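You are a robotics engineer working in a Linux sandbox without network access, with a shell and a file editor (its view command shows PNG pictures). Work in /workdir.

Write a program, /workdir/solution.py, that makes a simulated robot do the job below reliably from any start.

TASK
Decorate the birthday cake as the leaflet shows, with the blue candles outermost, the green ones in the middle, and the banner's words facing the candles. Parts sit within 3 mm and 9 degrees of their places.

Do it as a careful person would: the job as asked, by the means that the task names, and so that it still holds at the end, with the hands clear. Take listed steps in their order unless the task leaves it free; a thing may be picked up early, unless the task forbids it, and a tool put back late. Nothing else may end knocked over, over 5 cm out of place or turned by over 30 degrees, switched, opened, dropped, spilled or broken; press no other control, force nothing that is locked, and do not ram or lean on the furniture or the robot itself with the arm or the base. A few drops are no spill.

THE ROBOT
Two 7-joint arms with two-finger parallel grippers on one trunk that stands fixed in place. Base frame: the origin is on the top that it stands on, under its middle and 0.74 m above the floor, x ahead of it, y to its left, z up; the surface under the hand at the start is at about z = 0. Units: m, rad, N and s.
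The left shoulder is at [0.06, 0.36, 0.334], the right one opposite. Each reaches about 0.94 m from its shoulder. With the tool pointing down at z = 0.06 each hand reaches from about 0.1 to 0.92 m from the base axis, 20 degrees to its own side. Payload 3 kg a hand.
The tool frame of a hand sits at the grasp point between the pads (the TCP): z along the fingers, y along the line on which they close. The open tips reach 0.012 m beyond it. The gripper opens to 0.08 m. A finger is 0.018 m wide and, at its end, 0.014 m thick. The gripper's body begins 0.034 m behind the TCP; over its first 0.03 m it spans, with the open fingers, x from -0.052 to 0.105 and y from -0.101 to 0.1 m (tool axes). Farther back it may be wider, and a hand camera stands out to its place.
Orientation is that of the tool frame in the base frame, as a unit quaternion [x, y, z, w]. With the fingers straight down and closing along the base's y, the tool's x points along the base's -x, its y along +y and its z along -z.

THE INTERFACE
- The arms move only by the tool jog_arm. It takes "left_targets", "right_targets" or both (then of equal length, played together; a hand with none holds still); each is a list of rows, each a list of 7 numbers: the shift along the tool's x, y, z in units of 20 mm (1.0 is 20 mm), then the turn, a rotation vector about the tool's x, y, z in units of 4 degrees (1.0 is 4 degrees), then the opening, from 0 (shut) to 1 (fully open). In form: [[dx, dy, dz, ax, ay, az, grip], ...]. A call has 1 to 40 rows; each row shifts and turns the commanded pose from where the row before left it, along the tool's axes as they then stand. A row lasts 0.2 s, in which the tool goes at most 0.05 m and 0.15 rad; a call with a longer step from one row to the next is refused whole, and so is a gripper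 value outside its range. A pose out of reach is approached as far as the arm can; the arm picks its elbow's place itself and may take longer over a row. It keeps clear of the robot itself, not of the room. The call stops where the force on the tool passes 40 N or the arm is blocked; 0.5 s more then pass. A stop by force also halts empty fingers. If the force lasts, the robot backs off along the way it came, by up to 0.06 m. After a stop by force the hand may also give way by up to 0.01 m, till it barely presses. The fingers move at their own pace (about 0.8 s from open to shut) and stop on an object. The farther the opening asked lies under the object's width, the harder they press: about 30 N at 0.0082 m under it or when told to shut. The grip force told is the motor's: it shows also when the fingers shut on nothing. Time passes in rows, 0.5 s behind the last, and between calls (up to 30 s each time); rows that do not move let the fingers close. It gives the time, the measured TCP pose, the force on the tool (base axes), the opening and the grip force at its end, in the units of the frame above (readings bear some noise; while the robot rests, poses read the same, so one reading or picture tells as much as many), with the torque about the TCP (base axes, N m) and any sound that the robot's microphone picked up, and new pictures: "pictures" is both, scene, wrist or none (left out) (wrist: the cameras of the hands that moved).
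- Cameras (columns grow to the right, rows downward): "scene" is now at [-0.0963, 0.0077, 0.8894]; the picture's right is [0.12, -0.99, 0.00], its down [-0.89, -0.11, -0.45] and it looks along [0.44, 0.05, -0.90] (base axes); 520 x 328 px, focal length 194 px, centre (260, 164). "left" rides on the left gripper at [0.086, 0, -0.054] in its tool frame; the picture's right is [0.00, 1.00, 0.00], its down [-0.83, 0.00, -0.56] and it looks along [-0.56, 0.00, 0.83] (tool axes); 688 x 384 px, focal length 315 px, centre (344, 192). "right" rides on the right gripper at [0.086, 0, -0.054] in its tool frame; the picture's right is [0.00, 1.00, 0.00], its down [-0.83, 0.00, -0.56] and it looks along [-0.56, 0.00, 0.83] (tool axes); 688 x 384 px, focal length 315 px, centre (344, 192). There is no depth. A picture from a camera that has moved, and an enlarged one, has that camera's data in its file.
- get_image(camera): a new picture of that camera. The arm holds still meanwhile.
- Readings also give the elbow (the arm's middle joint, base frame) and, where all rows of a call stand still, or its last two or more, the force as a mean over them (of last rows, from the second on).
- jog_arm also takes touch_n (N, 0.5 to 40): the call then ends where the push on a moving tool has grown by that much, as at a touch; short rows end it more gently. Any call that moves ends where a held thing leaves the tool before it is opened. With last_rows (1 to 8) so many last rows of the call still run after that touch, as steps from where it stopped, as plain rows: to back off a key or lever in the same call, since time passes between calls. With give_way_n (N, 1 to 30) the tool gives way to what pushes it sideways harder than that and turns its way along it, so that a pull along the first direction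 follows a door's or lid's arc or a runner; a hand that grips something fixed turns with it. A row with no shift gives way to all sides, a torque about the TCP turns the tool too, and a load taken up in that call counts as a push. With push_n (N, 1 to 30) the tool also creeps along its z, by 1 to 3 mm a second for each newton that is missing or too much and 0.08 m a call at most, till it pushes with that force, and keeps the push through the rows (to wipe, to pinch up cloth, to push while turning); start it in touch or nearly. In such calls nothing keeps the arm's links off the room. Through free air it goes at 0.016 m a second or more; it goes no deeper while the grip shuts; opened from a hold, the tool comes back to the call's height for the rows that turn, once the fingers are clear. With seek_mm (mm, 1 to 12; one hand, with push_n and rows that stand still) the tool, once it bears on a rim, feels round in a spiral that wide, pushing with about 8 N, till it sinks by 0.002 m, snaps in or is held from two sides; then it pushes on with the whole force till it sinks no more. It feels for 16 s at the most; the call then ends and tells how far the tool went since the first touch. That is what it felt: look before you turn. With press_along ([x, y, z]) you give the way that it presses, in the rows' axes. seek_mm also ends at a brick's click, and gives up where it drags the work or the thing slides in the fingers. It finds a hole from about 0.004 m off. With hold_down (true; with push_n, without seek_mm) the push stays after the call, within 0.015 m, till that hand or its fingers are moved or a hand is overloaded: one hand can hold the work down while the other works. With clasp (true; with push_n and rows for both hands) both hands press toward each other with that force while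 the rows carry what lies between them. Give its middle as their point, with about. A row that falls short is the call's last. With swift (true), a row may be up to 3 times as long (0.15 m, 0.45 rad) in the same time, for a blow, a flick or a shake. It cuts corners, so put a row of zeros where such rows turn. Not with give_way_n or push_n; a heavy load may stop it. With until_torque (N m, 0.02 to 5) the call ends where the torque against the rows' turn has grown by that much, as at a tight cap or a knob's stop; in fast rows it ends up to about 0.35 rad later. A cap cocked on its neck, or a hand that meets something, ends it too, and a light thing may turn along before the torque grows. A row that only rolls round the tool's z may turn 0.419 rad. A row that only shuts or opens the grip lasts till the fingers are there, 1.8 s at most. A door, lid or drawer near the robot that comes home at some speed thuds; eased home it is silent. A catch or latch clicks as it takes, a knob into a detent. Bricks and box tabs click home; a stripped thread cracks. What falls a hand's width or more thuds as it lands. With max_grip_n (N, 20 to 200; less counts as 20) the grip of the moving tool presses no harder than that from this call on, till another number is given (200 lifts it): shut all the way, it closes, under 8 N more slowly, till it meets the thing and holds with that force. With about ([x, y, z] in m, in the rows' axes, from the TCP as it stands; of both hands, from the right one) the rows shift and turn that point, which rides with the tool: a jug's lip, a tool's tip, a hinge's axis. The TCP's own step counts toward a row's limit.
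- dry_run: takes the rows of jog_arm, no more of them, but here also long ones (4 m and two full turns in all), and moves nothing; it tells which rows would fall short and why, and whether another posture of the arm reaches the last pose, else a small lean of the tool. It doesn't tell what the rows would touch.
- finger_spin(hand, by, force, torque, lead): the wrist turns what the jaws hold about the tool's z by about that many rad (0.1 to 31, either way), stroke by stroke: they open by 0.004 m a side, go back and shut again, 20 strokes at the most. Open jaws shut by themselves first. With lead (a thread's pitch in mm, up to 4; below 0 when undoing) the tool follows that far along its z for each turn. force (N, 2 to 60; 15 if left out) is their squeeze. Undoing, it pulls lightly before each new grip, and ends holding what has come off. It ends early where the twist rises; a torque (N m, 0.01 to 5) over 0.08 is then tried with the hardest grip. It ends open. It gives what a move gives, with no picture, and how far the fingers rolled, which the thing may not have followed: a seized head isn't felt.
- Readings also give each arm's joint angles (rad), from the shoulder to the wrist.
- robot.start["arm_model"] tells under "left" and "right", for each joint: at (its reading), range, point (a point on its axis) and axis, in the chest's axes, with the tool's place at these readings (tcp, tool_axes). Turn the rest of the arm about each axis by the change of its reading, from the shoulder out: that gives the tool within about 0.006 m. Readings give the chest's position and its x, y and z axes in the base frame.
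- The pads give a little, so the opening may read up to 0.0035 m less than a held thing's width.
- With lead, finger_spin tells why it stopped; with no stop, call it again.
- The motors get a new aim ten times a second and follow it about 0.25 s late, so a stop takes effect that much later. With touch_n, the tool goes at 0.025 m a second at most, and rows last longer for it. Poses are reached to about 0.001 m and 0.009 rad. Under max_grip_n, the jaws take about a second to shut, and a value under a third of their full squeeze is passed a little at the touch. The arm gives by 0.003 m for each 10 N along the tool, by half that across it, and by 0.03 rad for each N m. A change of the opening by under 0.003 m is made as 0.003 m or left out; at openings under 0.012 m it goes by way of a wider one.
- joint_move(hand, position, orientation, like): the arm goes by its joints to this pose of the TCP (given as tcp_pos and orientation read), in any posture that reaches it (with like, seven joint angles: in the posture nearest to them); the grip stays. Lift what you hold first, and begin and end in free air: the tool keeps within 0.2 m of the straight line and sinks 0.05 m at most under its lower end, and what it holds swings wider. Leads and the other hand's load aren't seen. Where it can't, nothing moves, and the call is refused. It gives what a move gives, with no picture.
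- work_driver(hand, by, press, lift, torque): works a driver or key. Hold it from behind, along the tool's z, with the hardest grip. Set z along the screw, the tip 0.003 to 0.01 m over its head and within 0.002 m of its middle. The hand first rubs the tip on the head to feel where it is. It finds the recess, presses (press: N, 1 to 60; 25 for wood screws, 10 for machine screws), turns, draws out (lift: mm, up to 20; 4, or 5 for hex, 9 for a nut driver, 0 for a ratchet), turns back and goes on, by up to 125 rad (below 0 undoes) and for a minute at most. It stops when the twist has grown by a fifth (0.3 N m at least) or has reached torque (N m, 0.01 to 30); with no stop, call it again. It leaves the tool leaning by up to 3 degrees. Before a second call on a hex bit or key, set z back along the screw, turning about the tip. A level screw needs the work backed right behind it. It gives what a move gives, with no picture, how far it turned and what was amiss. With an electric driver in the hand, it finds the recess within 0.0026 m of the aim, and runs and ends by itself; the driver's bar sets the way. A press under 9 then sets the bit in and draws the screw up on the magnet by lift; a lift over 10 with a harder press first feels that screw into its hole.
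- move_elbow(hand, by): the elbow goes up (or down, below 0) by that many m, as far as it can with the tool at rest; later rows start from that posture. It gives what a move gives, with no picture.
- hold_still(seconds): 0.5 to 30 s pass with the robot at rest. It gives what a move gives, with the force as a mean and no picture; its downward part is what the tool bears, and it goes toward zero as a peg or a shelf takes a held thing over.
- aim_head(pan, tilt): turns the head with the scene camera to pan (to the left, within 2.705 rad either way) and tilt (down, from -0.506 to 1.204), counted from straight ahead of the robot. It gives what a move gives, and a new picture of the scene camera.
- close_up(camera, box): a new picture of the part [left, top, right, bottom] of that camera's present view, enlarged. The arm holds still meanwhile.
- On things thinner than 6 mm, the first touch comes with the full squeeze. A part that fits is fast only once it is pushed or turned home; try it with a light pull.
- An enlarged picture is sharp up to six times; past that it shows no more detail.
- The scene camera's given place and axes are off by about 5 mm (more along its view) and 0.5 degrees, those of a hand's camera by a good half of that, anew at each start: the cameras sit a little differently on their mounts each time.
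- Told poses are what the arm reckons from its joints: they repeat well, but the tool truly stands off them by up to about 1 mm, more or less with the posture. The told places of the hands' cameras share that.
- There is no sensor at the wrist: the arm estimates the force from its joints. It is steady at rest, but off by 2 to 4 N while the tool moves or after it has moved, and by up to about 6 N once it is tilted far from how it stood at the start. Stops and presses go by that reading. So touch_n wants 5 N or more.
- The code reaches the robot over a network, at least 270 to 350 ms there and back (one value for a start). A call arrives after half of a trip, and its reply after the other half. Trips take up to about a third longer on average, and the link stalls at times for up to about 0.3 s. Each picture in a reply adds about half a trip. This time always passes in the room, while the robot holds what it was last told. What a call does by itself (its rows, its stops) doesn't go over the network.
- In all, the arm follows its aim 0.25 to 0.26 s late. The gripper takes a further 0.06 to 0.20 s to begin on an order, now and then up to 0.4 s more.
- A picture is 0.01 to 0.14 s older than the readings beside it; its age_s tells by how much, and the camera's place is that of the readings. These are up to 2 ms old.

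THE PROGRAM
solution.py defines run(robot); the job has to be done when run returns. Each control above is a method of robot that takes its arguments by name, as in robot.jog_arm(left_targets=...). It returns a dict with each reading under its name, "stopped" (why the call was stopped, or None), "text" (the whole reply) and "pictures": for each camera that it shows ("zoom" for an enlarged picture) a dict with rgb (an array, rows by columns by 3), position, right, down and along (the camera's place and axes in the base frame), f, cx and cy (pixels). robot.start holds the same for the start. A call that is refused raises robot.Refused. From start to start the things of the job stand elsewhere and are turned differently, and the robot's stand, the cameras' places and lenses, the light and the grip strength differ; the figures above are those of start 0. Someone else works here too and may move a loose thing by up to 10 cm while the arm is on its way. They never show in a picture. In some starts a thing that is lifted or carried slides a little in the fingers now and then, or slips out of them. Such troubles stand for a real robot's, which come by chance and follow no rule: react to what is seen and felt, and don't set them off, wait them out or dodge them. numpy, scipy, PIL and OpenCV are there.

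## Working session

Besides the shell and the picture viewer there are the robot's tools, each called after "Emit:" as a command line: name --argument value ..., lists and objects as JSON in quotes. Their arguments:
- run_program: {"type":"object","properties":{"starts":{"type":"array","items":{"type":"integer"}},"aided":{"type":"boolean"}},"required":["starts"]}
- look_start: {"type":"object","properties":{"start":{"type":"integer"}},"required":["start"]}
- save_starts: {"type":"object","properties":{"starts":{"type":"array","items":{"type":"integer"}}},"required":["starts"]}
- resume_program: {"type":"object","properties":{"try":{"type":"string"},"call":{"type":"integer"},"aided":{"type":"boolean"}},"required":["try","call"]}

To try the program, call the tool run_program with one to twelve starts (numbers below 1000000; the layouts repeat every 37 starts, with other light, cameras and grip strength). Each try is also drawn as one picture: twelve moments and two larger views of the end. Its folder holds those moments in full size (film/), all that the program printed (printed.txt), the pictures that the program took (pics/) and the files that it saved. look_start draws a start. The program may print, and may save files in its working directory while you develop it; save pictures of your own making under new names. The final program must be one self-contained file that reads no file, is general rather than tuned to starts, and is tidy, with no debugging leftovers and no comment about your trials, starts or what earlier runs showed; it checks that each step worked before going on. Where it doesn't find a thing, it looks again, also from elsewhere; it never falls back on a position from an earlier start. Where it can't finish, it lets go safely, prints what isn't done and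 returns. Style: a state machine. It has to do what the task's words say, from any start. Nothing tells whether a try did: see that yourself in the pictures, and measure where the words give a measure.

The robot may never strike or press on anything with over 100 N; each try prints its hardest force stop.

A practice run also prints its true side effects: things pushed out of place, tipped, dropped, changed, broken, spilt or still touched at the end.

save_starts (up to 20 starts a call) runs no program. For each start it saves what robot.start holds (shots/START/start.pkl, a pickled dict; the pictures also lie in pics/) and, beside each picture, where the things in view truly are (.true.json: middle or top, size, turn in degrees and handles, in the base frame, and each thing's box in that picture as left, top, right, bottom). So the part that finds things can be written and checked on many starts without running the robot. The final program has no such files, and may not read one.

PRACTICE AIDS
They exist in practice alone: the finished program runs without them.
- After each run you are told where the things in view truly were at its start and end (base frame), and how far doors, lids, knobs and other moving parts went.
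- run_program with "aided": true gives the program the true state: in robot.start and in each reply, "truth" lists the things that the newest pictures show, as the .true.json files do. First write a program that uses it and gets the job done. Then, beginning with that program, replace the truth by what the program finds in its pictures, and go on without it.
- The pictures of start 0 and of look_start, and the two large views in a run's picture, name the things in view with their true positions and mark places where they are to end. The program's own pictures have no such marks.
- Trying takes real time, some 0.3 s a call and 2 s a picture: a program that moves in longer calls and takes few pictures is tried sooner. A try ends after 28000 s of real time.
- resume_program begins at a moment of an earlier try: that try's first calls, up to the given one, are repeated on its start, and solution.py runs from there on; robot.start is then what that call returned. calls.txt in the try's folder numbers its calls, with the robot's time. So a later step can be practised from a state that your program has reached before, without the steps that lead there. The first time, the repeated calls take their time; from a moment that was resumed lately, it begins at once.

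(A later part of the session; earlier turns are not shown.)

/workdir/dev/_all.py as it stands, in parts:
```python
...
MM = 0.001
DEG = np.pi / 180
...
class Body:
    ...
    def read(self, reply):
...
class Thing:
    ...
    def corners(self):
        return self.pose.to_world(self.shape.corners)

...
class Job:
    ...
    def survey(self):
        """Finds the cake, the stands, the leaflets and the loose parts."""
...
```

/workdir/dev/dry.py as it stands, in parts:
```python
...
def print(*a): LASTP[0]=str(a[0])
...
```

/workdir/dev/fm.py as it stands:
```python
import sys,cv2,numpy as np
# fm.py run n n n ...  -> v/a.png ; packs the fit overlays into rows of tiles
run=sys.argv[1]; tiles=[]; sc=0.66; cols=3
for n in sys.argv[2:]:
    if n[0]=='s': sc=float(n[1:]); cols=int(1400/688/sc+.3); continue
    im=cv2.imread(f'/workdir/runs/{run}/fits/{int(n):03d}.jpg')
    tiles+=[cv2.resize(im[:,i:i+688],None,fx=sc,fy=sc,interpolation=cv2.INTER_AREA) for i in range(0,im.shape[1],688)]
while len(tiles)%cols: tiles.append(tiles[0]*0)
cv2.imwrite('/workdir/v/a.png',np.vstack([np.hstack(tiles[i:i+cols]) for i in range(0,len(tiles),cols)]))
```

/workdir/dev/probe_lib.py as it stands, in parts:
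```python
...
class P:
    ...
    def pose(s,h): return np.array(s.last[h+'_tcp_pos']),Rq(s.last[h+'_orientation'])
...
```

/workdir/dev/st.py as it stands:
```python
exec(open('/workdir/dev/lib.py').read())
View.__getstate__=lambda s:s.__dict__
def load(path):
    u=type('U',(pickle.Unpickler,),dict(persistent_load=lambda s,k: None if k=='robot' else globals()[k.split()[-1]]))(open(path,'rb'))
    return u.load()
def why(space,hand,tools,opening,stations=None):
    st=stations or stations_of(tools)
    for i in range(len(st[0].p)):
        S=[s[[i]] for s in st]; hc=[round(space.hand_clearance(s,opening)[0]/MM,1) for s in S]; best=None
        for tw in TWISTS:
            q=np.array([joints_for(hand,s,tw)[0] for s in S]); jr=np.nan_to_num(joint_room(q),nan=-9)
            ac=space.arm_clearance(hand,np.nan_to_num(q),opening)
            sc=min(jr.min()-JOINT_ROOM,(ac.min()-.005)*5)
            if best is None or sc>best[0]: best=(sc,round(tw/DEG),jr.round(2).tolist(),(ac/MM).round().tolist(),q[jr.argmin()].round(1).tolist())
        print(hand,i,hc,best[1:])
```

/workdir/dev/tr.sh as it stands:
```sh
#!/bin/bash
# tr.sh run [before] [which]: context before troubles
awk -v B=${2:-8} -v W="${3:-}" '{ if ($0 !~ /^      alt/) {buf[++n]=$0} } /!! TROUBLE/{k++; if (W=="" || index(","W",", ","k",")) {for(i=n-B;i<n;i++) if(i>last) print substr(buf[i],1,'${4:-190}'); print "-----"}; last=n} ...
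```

View /workdir/v/a.png

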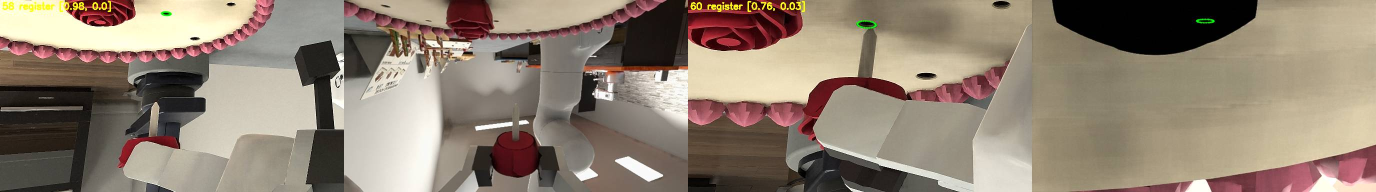

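```bash
cd /workdir; grep -n "SOUND\|stopped\|REFUSED" runs/017_start6/log.txt | cut -c1-230; grep -c . runs/017_start6/log.txt; grep -h "SOUND" runs/017_start*/log.txt | cut -c1-150 | sort | uniq -c; python - <<'E'
import pickle
out=pickle.load(open(f'/workdir/runs/007_start6/survey.pkl','rb')); T={}
for d in out:
    for t in d['truth']: T[(t['name'],tuple(t['centre']))]=t
for t in T.values():
    if t['centre'][1]>-.25 and 'leaflet' not in t['name']: print(t['name'],t['centre'],t['size'],t['tilt'])
E
```

```text
136:    REFUSED joint_move it found no way there; nothing moved [-1.031, 0.17, 1.335, 2.44, -0.327, 1.475, -3.146] from {'left': [-0.456, 0.22, 0.489, 2.196, 0.827, 1.18, -0.309], 'right': [0.089, 0.775, 0.616, 1.855, 1.773, 0.927
467:    [366] jog right n=7 d=[-10.7  -0.5  11.2] g=0.0 open=12.5 F=[ 1.9  0.6 -2.5] stopped in row 7 (right hand): the force on the tool changed by as much as was asked; the commanded pose now lies on the row's line, as far along
543:    SOUND ['heard: crash']
548:    SOUND ['heard: crash']
773:    [617] jog right n=7 d=[-5.2 -0.2  3.5] g=0.0 open=13.0 F=[-1.9  0.8  1. ] stopped in row 5 (right hand): the force on the tool changed by as much as was asked; the commanded pose now lies on the row's line, as far along as
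849
      2     SOUND ['heard: crash']
sugar rose [0.182, -0.02, 0.02] [0.029, 0.029, 0.042] 144
sugar rose [0.488, -0.05, 0.02] [0.029, 0.029, 0.042] 143
sugar rose [0.506, -0.127, 0.021] [0.029, 0.029, 0.042] 180
candle holder [0.293, -0.184, 0.008] [0.022, 0.022, 0.037] 68
candle holder [0.197, -0.062, 0.013] [0.022, 0.022, 0.037] 111
candle holder [0.516, -0.164, 0.008] [0.022, 0.022, 0.037] 69
candle holder [0.638, -0.072, 0.013] [0.022, 0.022, 0.037] 111
candle holder [0.295, 0.08, 0.013] [0.022, 0.022, 0.037] 111
candle holder [0.114, -0.158, 0.008] [0.022, 0.022, 0.037] 68
```

```bash
cd /workdir; sed -n '530,552p' runs/017_start6/log.txt | cut -c1-170; cat > /tmp/a.py <<'E'
exec(open('/workdir/dev/st.py').read())
j=load(sorted(glob.glob('/workdir/runs/017_start6/states/*'))[-1]); t=j.table
for b in t.boards+t.clutter+t.leaflets: print(b.pose.p,b.pose.yaw/DEG,b.shape.corners.max(0))
E
python /tmp/a.py; ls runs/017_start6/pics | head -12 | tr '\n' ' '
```

```text
  fit#137 measure_part candle holder q=0.89 sup=[0.92, 0.85] seen=[104, 92] strain=3.1 d=[1.7 5.8 0.5] rot=0.7 at=[ 292.  -186.4    8.1] tilt=68.4
    [417] jog right n=2 d=[-24.    7.7  42.7] g=24.0 open=24.3 F=[ 0.3  0.1 -1.3] 
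  fit#138 measure_part candle holder q=0.90 sup=[0.92, 0.92, 0.85] seen=[104, 102, 85] strain=2.2 d=[0.3 1.5 0.8] rot=0.4 at=[ 292.4 -184.8    8.4] tilt=68.8
    [419] jog right n=11 d=[-0.5 -0.2 50. ] g=24.0 open=24.3 F=[-0.2 -0.4 -2.6] 
    [420] jog right n=1 d=[0. 0. 0.] g=0.0 open=12.5 F=[-0.3 -0.3 -2.2] 
    [421] jog right n=8 d=[ 28.6 -12.7 -73.6] g=0.0 open=12.5 F=[-0.4  0.  -2.9] 
== carry call=421 t=803 real=2109 cpu=223 pics=183 seat=the white candle holder at (-18.4, -68.6) mm
== hand_over call=422 t=803 real=2111 cpu=223 pics=184 seat=the white candle holder at (-18.4, -68.6) mm
    [423] jog left n=1 d=[0. 0. 0.] g=16.0 open=16.0 F=[2.2 0.7 3.5] 
    [424] move left [483.8  45.6 327. ] dq=0.01 open=16.0 
    [425] move left [412.2 582.  510.9] dq=0.01 open=16.0 
    [426] move right [495.  177.7 203.7] dq=0.01 open=12.5 
    [427] move left [519.8 264.6 173.3] dq=0.01 open=16.0 
    SOUND ['heard: crash']
  fit#139 measure_held candle holder q=0.89 sup=[0.9, 0.88] seen=[89, 35] strain=1.2 d=[ 0.8  1.2 -0.1] rot=0.2 at=[508.3 187.6 194.8] tilt=74.1
    [430] jog left n=3 d=[-0.3 -0.8 44.5] g=16.0 open=16.0 F=[ 0.9  4.  13.6] 
  fit#140 measure_held candle holder q=0.90 sup=[0.92, 0.86] seen=[84, 35] strain=0.5 d=[-0.2  0.1  0.1] rot=0.0 at=[508.  187.9 194.9] tilt=74.2
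    [433] jog left n=7 d=[ 0.2  3.4 29.9] g=16.0 open=16.0 F=[ 4.2 -0.2  0.3] 
    SOUND ['heard: crash']
    [434] jog left n=1 d=[0. 0. 0.] g=22.0 open=22.0 F=[ 3.  -0.6  0.9] 
    [435] jog left n=2 d=[  0.5  -6.8 -30.1] g=22.0 open=22.0 F=[ 0.  -2.8  3.3] 
the left hand did not get hold of the candle holder
!! TROUBLE
[ 0.3577 -0.0489 -0.0008] 89.89677538272284 [0.095 0.085 0.03 ]
[0.4497 0.2874 0.    ] -0.6080644759387323 [0.108 0.108 0.11 ]
[0.2725 0.24   0.    ] 89.99999999999999 [0.0285 0.056  0.035 ]
[0.2629 0.3346 0.    ] 4.763638973236084 [0.0523 0.0517 0.035 ]
[0.2949 0.4592 0.    ] 80.53768920898439 [0.0344 0.0467 0.035 ]
[0.265  0.8675 0.    ] 89.99999999999999 [0.086  0.0535 0.035 ]
[0.385  0.9125 0.    ] 89.99999999999999 [0.091  0.0135 0.035 ]
[0.4992 0.9125 0.    ] 87.6140594482422 [0.0942 0.0807 0.035 ]
[0.6378 0.5955 0.    ] -0.06322544485058179 [0.2   0.21  0.265]
[ 0.6382 -0.3369  0.    ] 0.35377363344117907 [0.2   0.21  0.265]
000_left.json 000_left.png 000_right.json 000_right.png 000_scene.json 000_scene.png 006_zoom.json 006_zoom.png 007_zoom.json 007_zoom.png 008_right.json 008_right.png 
```

```bash
cd /workdir; ls runs/017_start6/pics | grep left.png | head -5;  python - <<'E'
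import cv2,glob,json
fs=sorted(glob.glob('/workdir/runs/017_start6/pics/*_left.png'))
for f in fs[:4]: print(f,json.load(open(f[:-3]+'json')).get('position'))
import numpy as np
cv2.imwrite('/workdir/v/a.png',np.hstack([cv2.imread(fs[2]),cv2.imread(fs[1])]))
E
grep -h "gb\|tree\|ginger" runs/017_start6/pics/*.json | head -3; python - <<'E'
import pickle,glob
T={}
for s in (6,18,4,5,19,17):
  try: out=pickle.load(open(f'/workdir/runs/007_start{s}/survey.pkl','rb'))
  except: continue
  for d in out:
    for t in d['truth']:
        if not any(k in t['name'] for k in ('rose','candle','banner','gold','cake')): T[(s,t['name'],tuple(t['centre']))]=t
for k,t in T.items(): print(k,t['size'],t.get('foot_top_z'))
E
```

```text
000_left.png
014_left.png
018_left.png
042_left.png
053_left.png
/workdir/runs/017_start6/pics/000_left.png [0.4662, -0.0542, 0.3291]
/workdir/runs/017_start6/pics/014_left.png [0.328, 0.0023, 0.5466]
/workdir/runs/017_start6/pics/018_left.png [0.3119, 0.3298, 0.5787]
/workdir/runs/017_start6/pics/042_left.png [0.457, 0.1839, 0.4666]
(18, 'gingerbread man', (0.447, 0.365, 0.047)) [0.05, 0.007, 0.081] [0.006, 0.087]
(4, 'candy cane', (0.427, 0.311, 0.044)) [0.03, 0.008, 0.077] [0.004, 0.083]
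(17, 'candy cane', (0.427, 0.511, 0.044)) [0.03, 0.008, 0.077] [0.004, 0.083]
(17, 'candy cane', (0.467, 0.511, 0.044)) [0.03, 0.008, 0.077] [0.004, 0.083]
```

View /workdir/v/a.png

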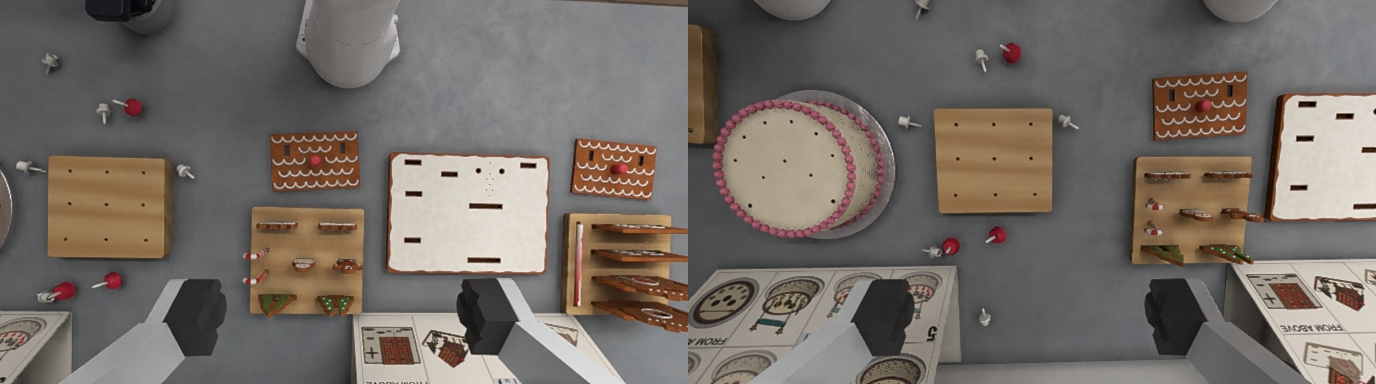

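```bash
cd /workdir; cat > /tmp/a.py <<'E'
exec(open('/workdir/dev/st.py').read())
for s in (6,18,4,5,2,13,8,1):
  last=None
  for f in sorted(glob.glob(f'/workdir/runs/017_start{s}/states/*')):
    t=load(f).table
    d=[((b.pose.p[:2]/MM).round(-1).tolist(),round(b.shape.corners[:,2].max()/MM)) for b in t.boards]
    if d!=last: print(s,f[-15:-11],d,[(c.pose.p[:2]/MM).round(-1).tolist() for c in t.clutter] if last is None else '',round(t.back_wall,3),round(t.right_wall,3),len(t.leaflets))
    last=d
E
python /tmp/a.py
```

```text
6 0029 [([360.0, -50.0], 30), ([440.0, 290.0], 110)] [[270.0, 240.0], [260.0, 330.0], [290.0, 460.0], [260.0, 870.0], [380.0, 910.0], [500.0, 910.0]] 0.738 -0.926 2
6 0132 [([360.0, -50.0], 30), ([440.0, 890.0], 110)]  0.738 -0.926 2
6 0483 [([360.0, -40.0], 30), ([440.0, 890.0], 110)]  0.738 -0.926 2
6 0557 [([360.0, -50.0], 30), ([440.0, 280.0], 110)]  0.738 -0.926 2
6 0655 [([360.0, -50.0], 30), ([450.0, 290.0], 110)]  0.738 -0.926 2
18 0028 [([350.0, -40.0], 30), ([450.0, 290.0], 110)] [[260.0, 310.0], [290.0, 470.0], [260.0, 880.0], [470.0, 900.0]] 0.738 -0.924 2
18 0471 [([360.0, -50.0], 30), ([450.0, 290.0], 110)]  0.738 -0.924 2
18 0515 [([360.0, -40.0], 30), ([450.0, 290.0], 110)]  0.738 -0.924 2
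18 0692 [([350.0, -40.0], 30), ([440.0, 860.0], 110)]  0.738 -0.924 2
18 0702 [([350.0, -40.0], 30), ([440.0, 290.0], 110)]  0.738 -0.924 2
18 0722 [([360.0, -40.0], 30), ([440.0, 290.0], 110)]  0.738 -0.924 2
18 0732 [([360.0, -40.0], 30), ([450.0, 290.0], 110)]  0.738 -0.924 2
4 0029 [([360.0, 60.0], 30), ([450.0, 390.0], 110)] [[270.0, 410.0], [290.0, 550.0], [260.0, 940.0], [480.0, 970.0]] 0.73 -0.822 2
5 0024 [([360.0, 60.0], 30), ([450.0, 390.0], 110)] [[270.0, 400.0], [290.0, 560.0], [260.0, 940.0], [380.0, 970.0], [480.0, 960.0]] 0.736 -0.822 2
5 0234 [([360.0, 50.0], 30), ([450.0, 390.0], 110)]  0.736 -0.822 2
5 0241 [([360.0, 60.0], 30), ([450.0, 380.0], 110)]  0.736 -0.822 2
2 0029 [([360.0, 260.0], 30), ([440.0, 580.0], 110)] [[270.0, 550.0], [260.0, 640.0], [290.0, 750.0]] 0.748 -0.626 2
2 0425 [([360.0, 250.0], 30), ([440.0, 580.0], 110)]  0.748 -0.626 2
2 0435 [([360.0, 250.0], 30), ([450.0, 580.0], 110)]  0.748 -0.626 2
2 0538 [([360.0, 260.0], 30), ([450.0, 580.0], 110)]  0.748 -0.626 2
2 0611 [([360.0, 250.0], 30), ([450.0, 590.0], 110)]  0.748 -0.626 2
13 0024 [([360.0, 210.0], 30), ([440.0, 540.0], 110)] [[260.0, 530.0], [290.0, 700.0]] 0.748 -0.676 2
13 0159 [([350.0, 210.0], 30), ([440.0, 540.0], 110)]  0.748 -0.676 2
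13 0209 [([360.0, 210.0], 30), ([440.0, 540.0], 110)]  0.748 -0.676 2
13 0279 [([350.0, 210.0], 30), ([440.0, 540.0], 110)]  0.748 -0.676 2
8 0024 [([360.0, 160.0], 30), ([450.0, 480.0], 110)] [[270.0, 500.0]] 0.742 -0.722 2
8 0130 [([360.0, 150.0], 30), ([450.0, 480.0], 110)]  0.742 -0.722 2
8 0146 [([360.0, 160.0], 30), ([450.0, 480.0], 110)]  0.742 -0.722 2
8 0196 [([360.0, 160.0], 30), ([450.0, 500.0], 110)]  0.742 -0.722 2
8 0201 [([360.0, 150.0], 30), ([450.0, 500.0], 110)]  0.742 -0.722 2
1 0025 [([340.0, 200.0], 30), ([400.0, 590.0], 110)] [[220.0, 530.0], [210.0, 630.0]] 0.69 -0.628 2
1 0139 [([340.0, 200.0], 30), ([390.0, 590.0], 110)]  0.69 -0.628 2
```

```bash
cd /workdir; dev/tr.sh 017_start6 11 4,5 160; dev/tr.sh 017_start9 13 1 160;  dev/tr.sh 017_start9 7 4 160; dev/tr.sh 017_start2 6 1 300
```

```text
  reach right w=14 lean=66 cost=4.1 at=[ 295.7 -362.4  110.7] z=[-0.02, 0.91, -0.41]
    [518] move right [518.3 -18.1 292. ] dq=0.02 open=13.0 
    [519] move right [ 254.1 -567.7  205.8] dq=0.11 open=13.0 
    [520] move right [ 295.7 -362.4  190.7] dq=0.01 open=13.0 
    [522] move left [513.2 235.6 397.4] dq=0.01 open=16.0 
    [523] move left [ 446.2 -266.8  235.5] dq=0.02 open=16.0 
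  fit#160 register hole q=0.87 sup=[0.87, 0.0] seen=[7, 0] strain=0.6 d=[ 1.1 -0.2 -0.2] rot=0.0 at=[ 297.  -361.5   85.8] tilt=0.0
  fit#161 measure_held candle holder q=0.83 sup=[0.92, 0.77] seen=[74, 111] strain=1.3 d=[ 0.5 -1.1 -1.4] rot=1.6 at=[ 297.2 -362.3  164.1] tilt=1.9
    [527] jog right n=4 d=[49.3  2.  21.4] g=0.0 open=13.0 F=[-1.2 -1.8  0.2] 
  fit#162 register hole q=0.33 sup=[0.75, 0.0] seen=[8, 11] strain=0.2 d=[-0.  0.  0.] rot=0.0 at=[ 297.  -361.5   85.8] tilt=0.0
the seat of the white candle holder at (18.4, -68.6) mm is not to be made out
-----
  fit#182 measure_held candle holder q=0.81 sup=[0.82, 0.79] seen=[94, 46] strain=1.0 d=[-0.5 -0.4  0.9] rot=0.0 at=[ 315.5 -391.6  167. ] tilt=1.8
    [611] jog right n=4 d=[-50.3  -0.7  24.9] g=0.0 open=13.0 F=[-2.   0.4  0. ] 
  fit#183 register hole q=0.88 sup=[0.88, 0.0] seen=[13, 0] strain=0.3 d=[ 0.1  0.  -0. ] rot=0.0 at=[ 315.6 -392.4   86.3] tilt=0.0
  fit#184 measure_held candle holder q=0.83 sup=[0.84, 0.8] seen=[74, 49] strain=0.9 d=[-0.3  0.2  1.1] rot=0.0 at=[ 315.6 -392.7  111.5] tilt=1.1
== insert call=613 t=1235 real=2973 cpu=361 pics=257 seat=the white candle holder at (50.2, -50.2) mm
    [614] jog right n=1 d=[-2.9 -0.3  2.1] g=0.0 open=13.0 F=[-0.8  1.3 -0.5] 
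    [615] jog right n=1 d=[-0.1  0.7  0. ] g=0.0 open=13.0 F=[-1.2  0.8 -1.4] 
    [616] jog right n=1 d=[-0.6 -0.6 -0.3] g=0.0 open=13.0 F=[-0.9  1.3 -1.4] 
    [617] jog right n=7 d=[-5.2 -0.2  3.5] g=0.0 open=13.0 F=[-1.9  0.8  1. ] stopped in row 5 (right hand): the force on the tool changed by as much as was ask
    [618] jog right n=3 d=[17.8  0.5 -9.1] g=0.0 open=13.0 F=[-1.2 -1.3 -1.7] 
the candle holder does not go in
-----
    [54] move left [365.3 207.5 116.2] dq=0.06 open=16.0 
  fit#21 register hole q=0.72 sup=[0.85, 0.6] seen=[13, 15] strain=1.2 d=[-1.9  1.2  0.3] rot=0.0 at=[339.4  61.1  86.3] tilt=0.0
  fit#22 measure_held rose q=0.84 sup=[0.74, 0.85] seen=[13, 105] strain=1.6 d=[-1.2  0.8 -1.6] rot=0.0 at=[340.6  61.  167.2] tilt=1.7
    [58] jog right n=4 d=[22.3  0.5 49.3] g=0.0 open=27.2 F=[-0.5  0.6  2.1] 
  fit#23 register hole q=0.67 sup=[0.8, 0.52] seen=[13, 12] strain=0.6 d=[-0.  0.  0.] rot=0.0 at=[339.4  61.1  86.4] tilt=0.0
  fit#24 measure_held rose q=0.77 sup=[0.74, 0.8] seen=[78, 106] strain=0.9 d=[-0.3  0.3  0.2] rot=0.8 at=[338.4  61.  112.7] tilt=2.0
== insert call=60 t=114 real=418 cpu=47 pics=34 seat=the red rose at (0, -14) mm
    [61] jog right n=1 d=[ 2.5 -0.5  1.8] g=0.0 open=27.2 F=[-0.4 -0.2  2.1] 
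    [62] jog right n=1 d=[-0.   0.5  1.3] g=0.0 open=27.2 F=[-0.2  0.   2. ] 
    [63] jog right n=1 d=[ 0.  -0.5 -0.2] g=0.0 open=27.2 F=[-0.2 -0.1  2.1] 
    [64] jog right n=6 d=[ 2.7 -0.4  5.3] g=0.0 open=27.2 F=[-1.3 -1.1  2.8] stopped in row 6 (right hand): the force on the tool changed by as much as was aske
    [65] jog right n=3 d=[-10.4   0.9 -20.5] g=0.0 open=27.2 F=[-1.1 -0.5  1.1] 
the rose does not go in
-----
  reach left w=14 lean=44 cost=2.7 at=[339.5 131.2 106.3] z=[-0.03, -0.69, -0.72]
    [362] move right [ 421.8 -413.1  516.5] dq=0.01 open=16.0 
    [363] move left [368.8 229.8 221.3] dq=0.02 open=12.7 
    [364] move left [339.6 131.3 186.3] dq=0.03 open=12.7 
    [366] move right [491.2 -23.3 151.3] dq=0.04 open=16.0 
  fit#116 register hole q=0.17 sup=[0.0, 0.25] seen=[3, 6] strain=0.7 d=[-0.6  0.5  0.3] rot=0.0 at=[338.6 129.1  86.4] tilt=0.0
the seat of the white candle holder at (-68.6, -18.4) mm is not to be made out
-----
    [386] move left [555.1  -1.8 265.2] dq=0.02 open=16.1 
    REFUSED joint_move it found no way there; nothing moved [-0.245, 0.675, 1.115, 1.832, -0.4, 0.985, -1.951] from {'left': [-0.239, 0.424, 0.948, 1.887, -0.319, 1.028, -1.595], 'right': [1.312, 0.002, -0.4, 2.491, -0.007, 0.668, -3.201]}
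    REFUSED joint_move it found no way there; nothing moved [-0.242, 0.55, 1.032, 1.859, -0.36, 1.006, -1.773] from {'left': [-0.239, 0.424, 0.948, 1.887, -0.319, 1.028, -1.595], 'right': [1.312, 0.002, -0.4, 2.491, -0.007, 0.668, -3.201]}
    [387] move left [545.3 -23.8 256. ] dq=0.02 open=16.1 
    REFUSED joint_move it found no way there; nothing moved [-0.242, 0.55, 1.032, 1.859, -0.36, 1.006, -1.773] from {'left': [-0.229, 0.476, 0.972, 1.876, -0.325, 1.009, -1.691], 'right': [1.312, 0.002, -0.398, 2.491, -0.007, 0.668, -3.201]}
the left arm refused a move: it found no way there; nothing moved
-----
```

```bash
cd /workdir; python dev/fm.py 017_start6 s0.5 162 183 184; cp v/a.png v/b.png; python dev/fm.py 017_start9 s0.5 23 24 116; python -c "
import cv2,numpy as np
cv2.imwrite('/workdir/v/a.png',np.vstack([cv2.imread('/workdir/v/b.png'),cv2.imread('/workdir/v/a.png')]))"; grep -n -B3 -A0 "\[386\]" runs/017_start2/log.txt | cut -c1-140; grep -A12 "\[65\] jog" runs/017_start9/log.txt | grep -c .; awk '/== insert/{p=1} p&&/jog/{print} /== check|TROUBLE/{p=0}' runs/017_start*/log.txt | grep -c "stopped"; grep -c "== insert" runs/017_start*/log.txt | tr '\n' ' '
```

```text
477-    [383] move right [344.5   8.  185.8] dq=0.19 open=13.2 
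478-    [385] move left [582.5  86.3 315.3] dq=0.05 open=16.1 
479-    REFUSED joint_move it found no way there; nothing moved [-0.245, 0.675, 1.115, 1.832, -0.4, 0.985, -1.951] from {'left': [-0.274, 0.
480:    [386] move left [555.1  -1.8 265.2] dq=0.02 open=16.1 
13
3
runs/017_start0/log.txt:8 runs/017_start1/log.txt:2 runs/017_start11/log.txt:4 runs/017_start13/log.txt:5 runs/017_start18/log.txt:12 runs/017_start2/log.txt:13 runs/017_start3/log.txt:2 runs/017_start4/log.txt:5 runs/017_start5/log.txt:5 runs/017_start6/log.txt:14 runs/017_start8/log.txt:8 runs/017_start9/log.txt:12 
```

View /workdir/v/a.png

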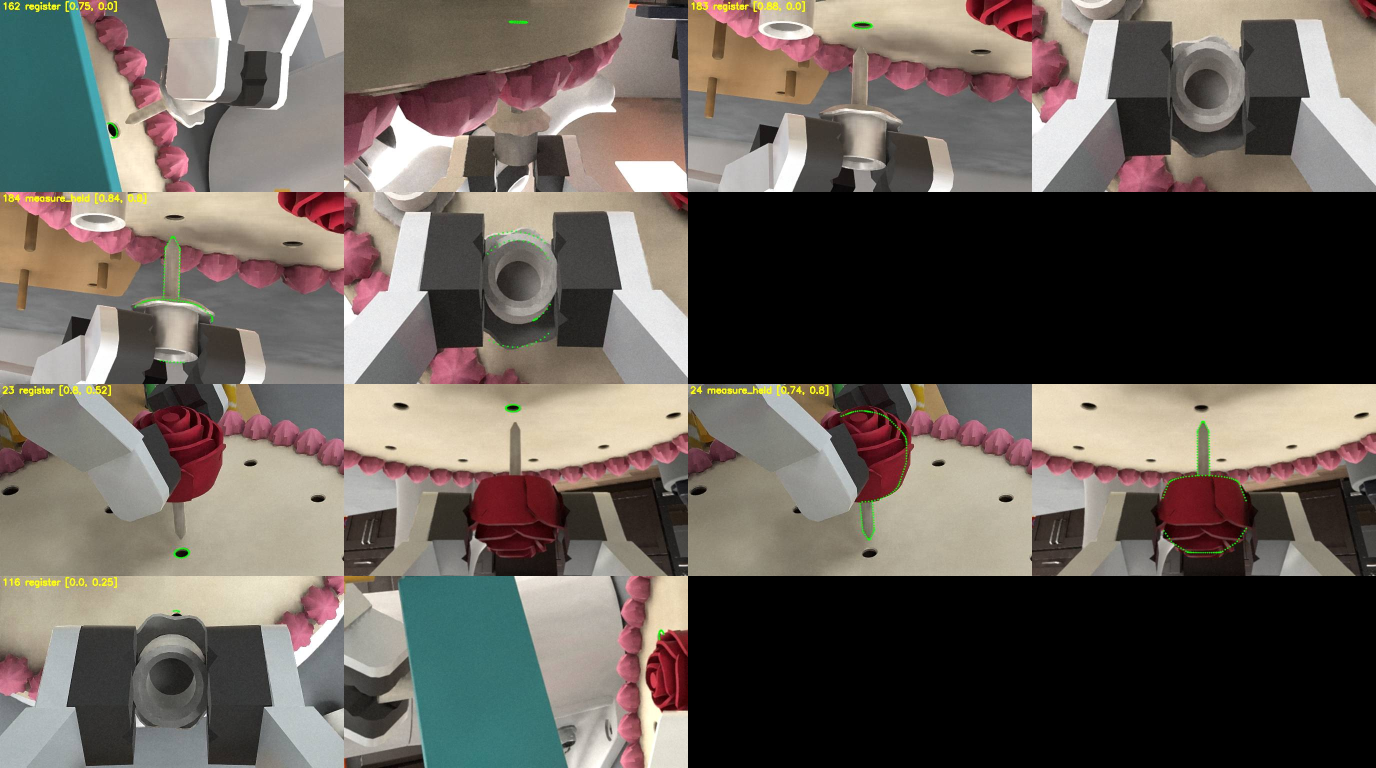

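```bash
cd /workdir; grep -n "^==\|^[a-z]\|  reach\|stopped\|fit_loose" runs/017_start11/log.txt | sed -n '45,200p' | awk '!/== (plan|recover|carry|check|insert)/' | sed 's/ t=.*pics=[0-9]*//; s/ sup=.*d=\[0. 0. 0.\] rot=0.0//; s/stopped in row/STOP/; s/(right hand).*//; s/(left hand).*//' | cut -c1-130
```

```text
138:== approach call=99 seat=the red rose at (-34, 8) mm
139:  reach right w=28 lean=22 cost=1.0 at=[401.7 137.9  30.3] z=[-0.21, -0.2, -0.96]
144:  fit#39 fit_loose rose q=0.85 at=[404.6 122.3  15.1] tilt=90.3
147:== approach call=103 seat=the red rose at (-34, 8) mm
148:  reach right w=4 lean=90 cost=4.8 at=[411.  116.   18.3] z=[-0.17, -0.15, -0.97]
159:== hand_over call=113 seat=the red rose at (-34, 8) mm
173:== align call=127 seat=the red rose at (-34, 8) mm
174:  reach left w=28 lean=3 cost=0.5 at=[403.9 -24.5 105.6] z=[0.02, 0.06, -1.0]
199:the red rose at (-34, 8) mm is in place
201:== choose call=152 seat=the red rose at (-34, 8) mm
203:no hand gets at the rose
206:== choose call=152 seat=the red rose at (34, 8) mm
208:== approach call=152 seat=the yellow post in the stand
209:  reach right w=6 lean=22 cost=0.1 at=[ 485.  -242.7  143. ] z=[-0.37, -0.02, -0.93]
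223:== rake call=164 seat=the yellow post in the stand
230:  fit#59 fit_loose rose q=0.82 at=[685.3 274.5  21.3] tilt=179.1
235:== search call=174 seat=the yellow post in the stand
239:  fit#61 fit_loose rose q=0.83 at=[684.7 273.9  21.2] tilt=178.2
243:== align call=180 seat=the yellow post in the stand
244:  reach right w=6 lean=26 cost=0.4 at=[ 480.3 -238.6  145.7] z=[0.21, -0.38, -0.9]
264:the yellow post in the stand is in place
266:== choose call=199 seat=the yellow post in the stand
268:== approach call=199 seat=the red rose at (34, 8) mm
269:  reach left w=36 lean=140 cost=3.0 at=[686.7 279.6  18.1] z=[0.49, -0.38, -0.79]
278:== drag call=208 seat=the red rose at (34, 8) mm
282:  fit#70 fit_loose rose q=0.98 at=[633.5 313.7  20.5] tilt=10.5
284:== choose call=213 seat=the red rose at (34, 8) mm
286:== approach call=213 seat=the red rose at (34, 8) mm
287:  reach left w=28 lean=0 cost=0.6 at=[630.7 312.2  37.7] z=[0.16, 0.09, -0.98]
291:  fit#72 fit_loose rose q=0.81 at=[634.2 311.4  14.3] tilt=28.4
294:== approach call=217 seat=the red rose at (34, 8) mm
295:  reach left w=28 lean=0 cost=0.9 at=[626.7 315.   29.7] z=[0.43, -0.21, -0.88]
305:the left hand did not get hold of the rose
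308:== survey call=227 seat=the red rose at (34, 8) mm
318:== choose call=235 seat=the red rose at (34, 8) mm
320:no hand gets at the rose
323:== choose call=235 seat=the red rose at (34, 8) mm
325:== approach call=235 seat=the yellow post in the stand
326:  reach left w=6 lean=22 cost=0.3 at=[ 484.7 -244.5  145.3] z=[-0.1, -0.36, -0.93]
338:== rake call=245 seat=the yellow post in the stand
339:== hand_over call=245 seat=the yellow post in the stand
352:== rake call=258 seat=the yellow post in the stand
353:== hand_over call=258 seat=the yellow post in the stand
369:== rake call=274 seat=the yellow post in the stand
370:== hand_over call=274 seat=the yellow post in the stand
384:== rake call=288 seat=the yellow post in the stand
385:== hand_over call=288 seat=the yellow post in the stand
399:== rake call=302 seat=the yellow post in the stand
400:== hand_over call=302 seat=the yellow post in the stand
414:== rake call=316 seat=the yellow post in the stand
415:== hand_over call=316 seat=the yellow post in the stand
428:== align call=329 seat=the yellow post in the stand
429:  reach left w=6 lean=22 cost=0.2 at=[ 480.5 -245.6  145.9] z=[-0.32, -0.18, -0.93]
457:the yellow post in the stand is in place
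459:== choose call=357 seat=the yellow post in the stand
461:no hand gets at the rose
464:== choose call=357 seat=the red rose at (34, 8) mm
466:no hand gets at the rose
469:== choose call=357 seat=the red rose at (34, 8) mm
471:no hand gets at the rose
474:== survey call=357 seat=the red rose at (34, 8) mm
483:== choose call=364 seat=the red rose at (34, 8) mm
485:no hand gets at the rose
488:== choose call=364 seat=the red rose at (34, 8) mm
490:no hand gets at the rose
```

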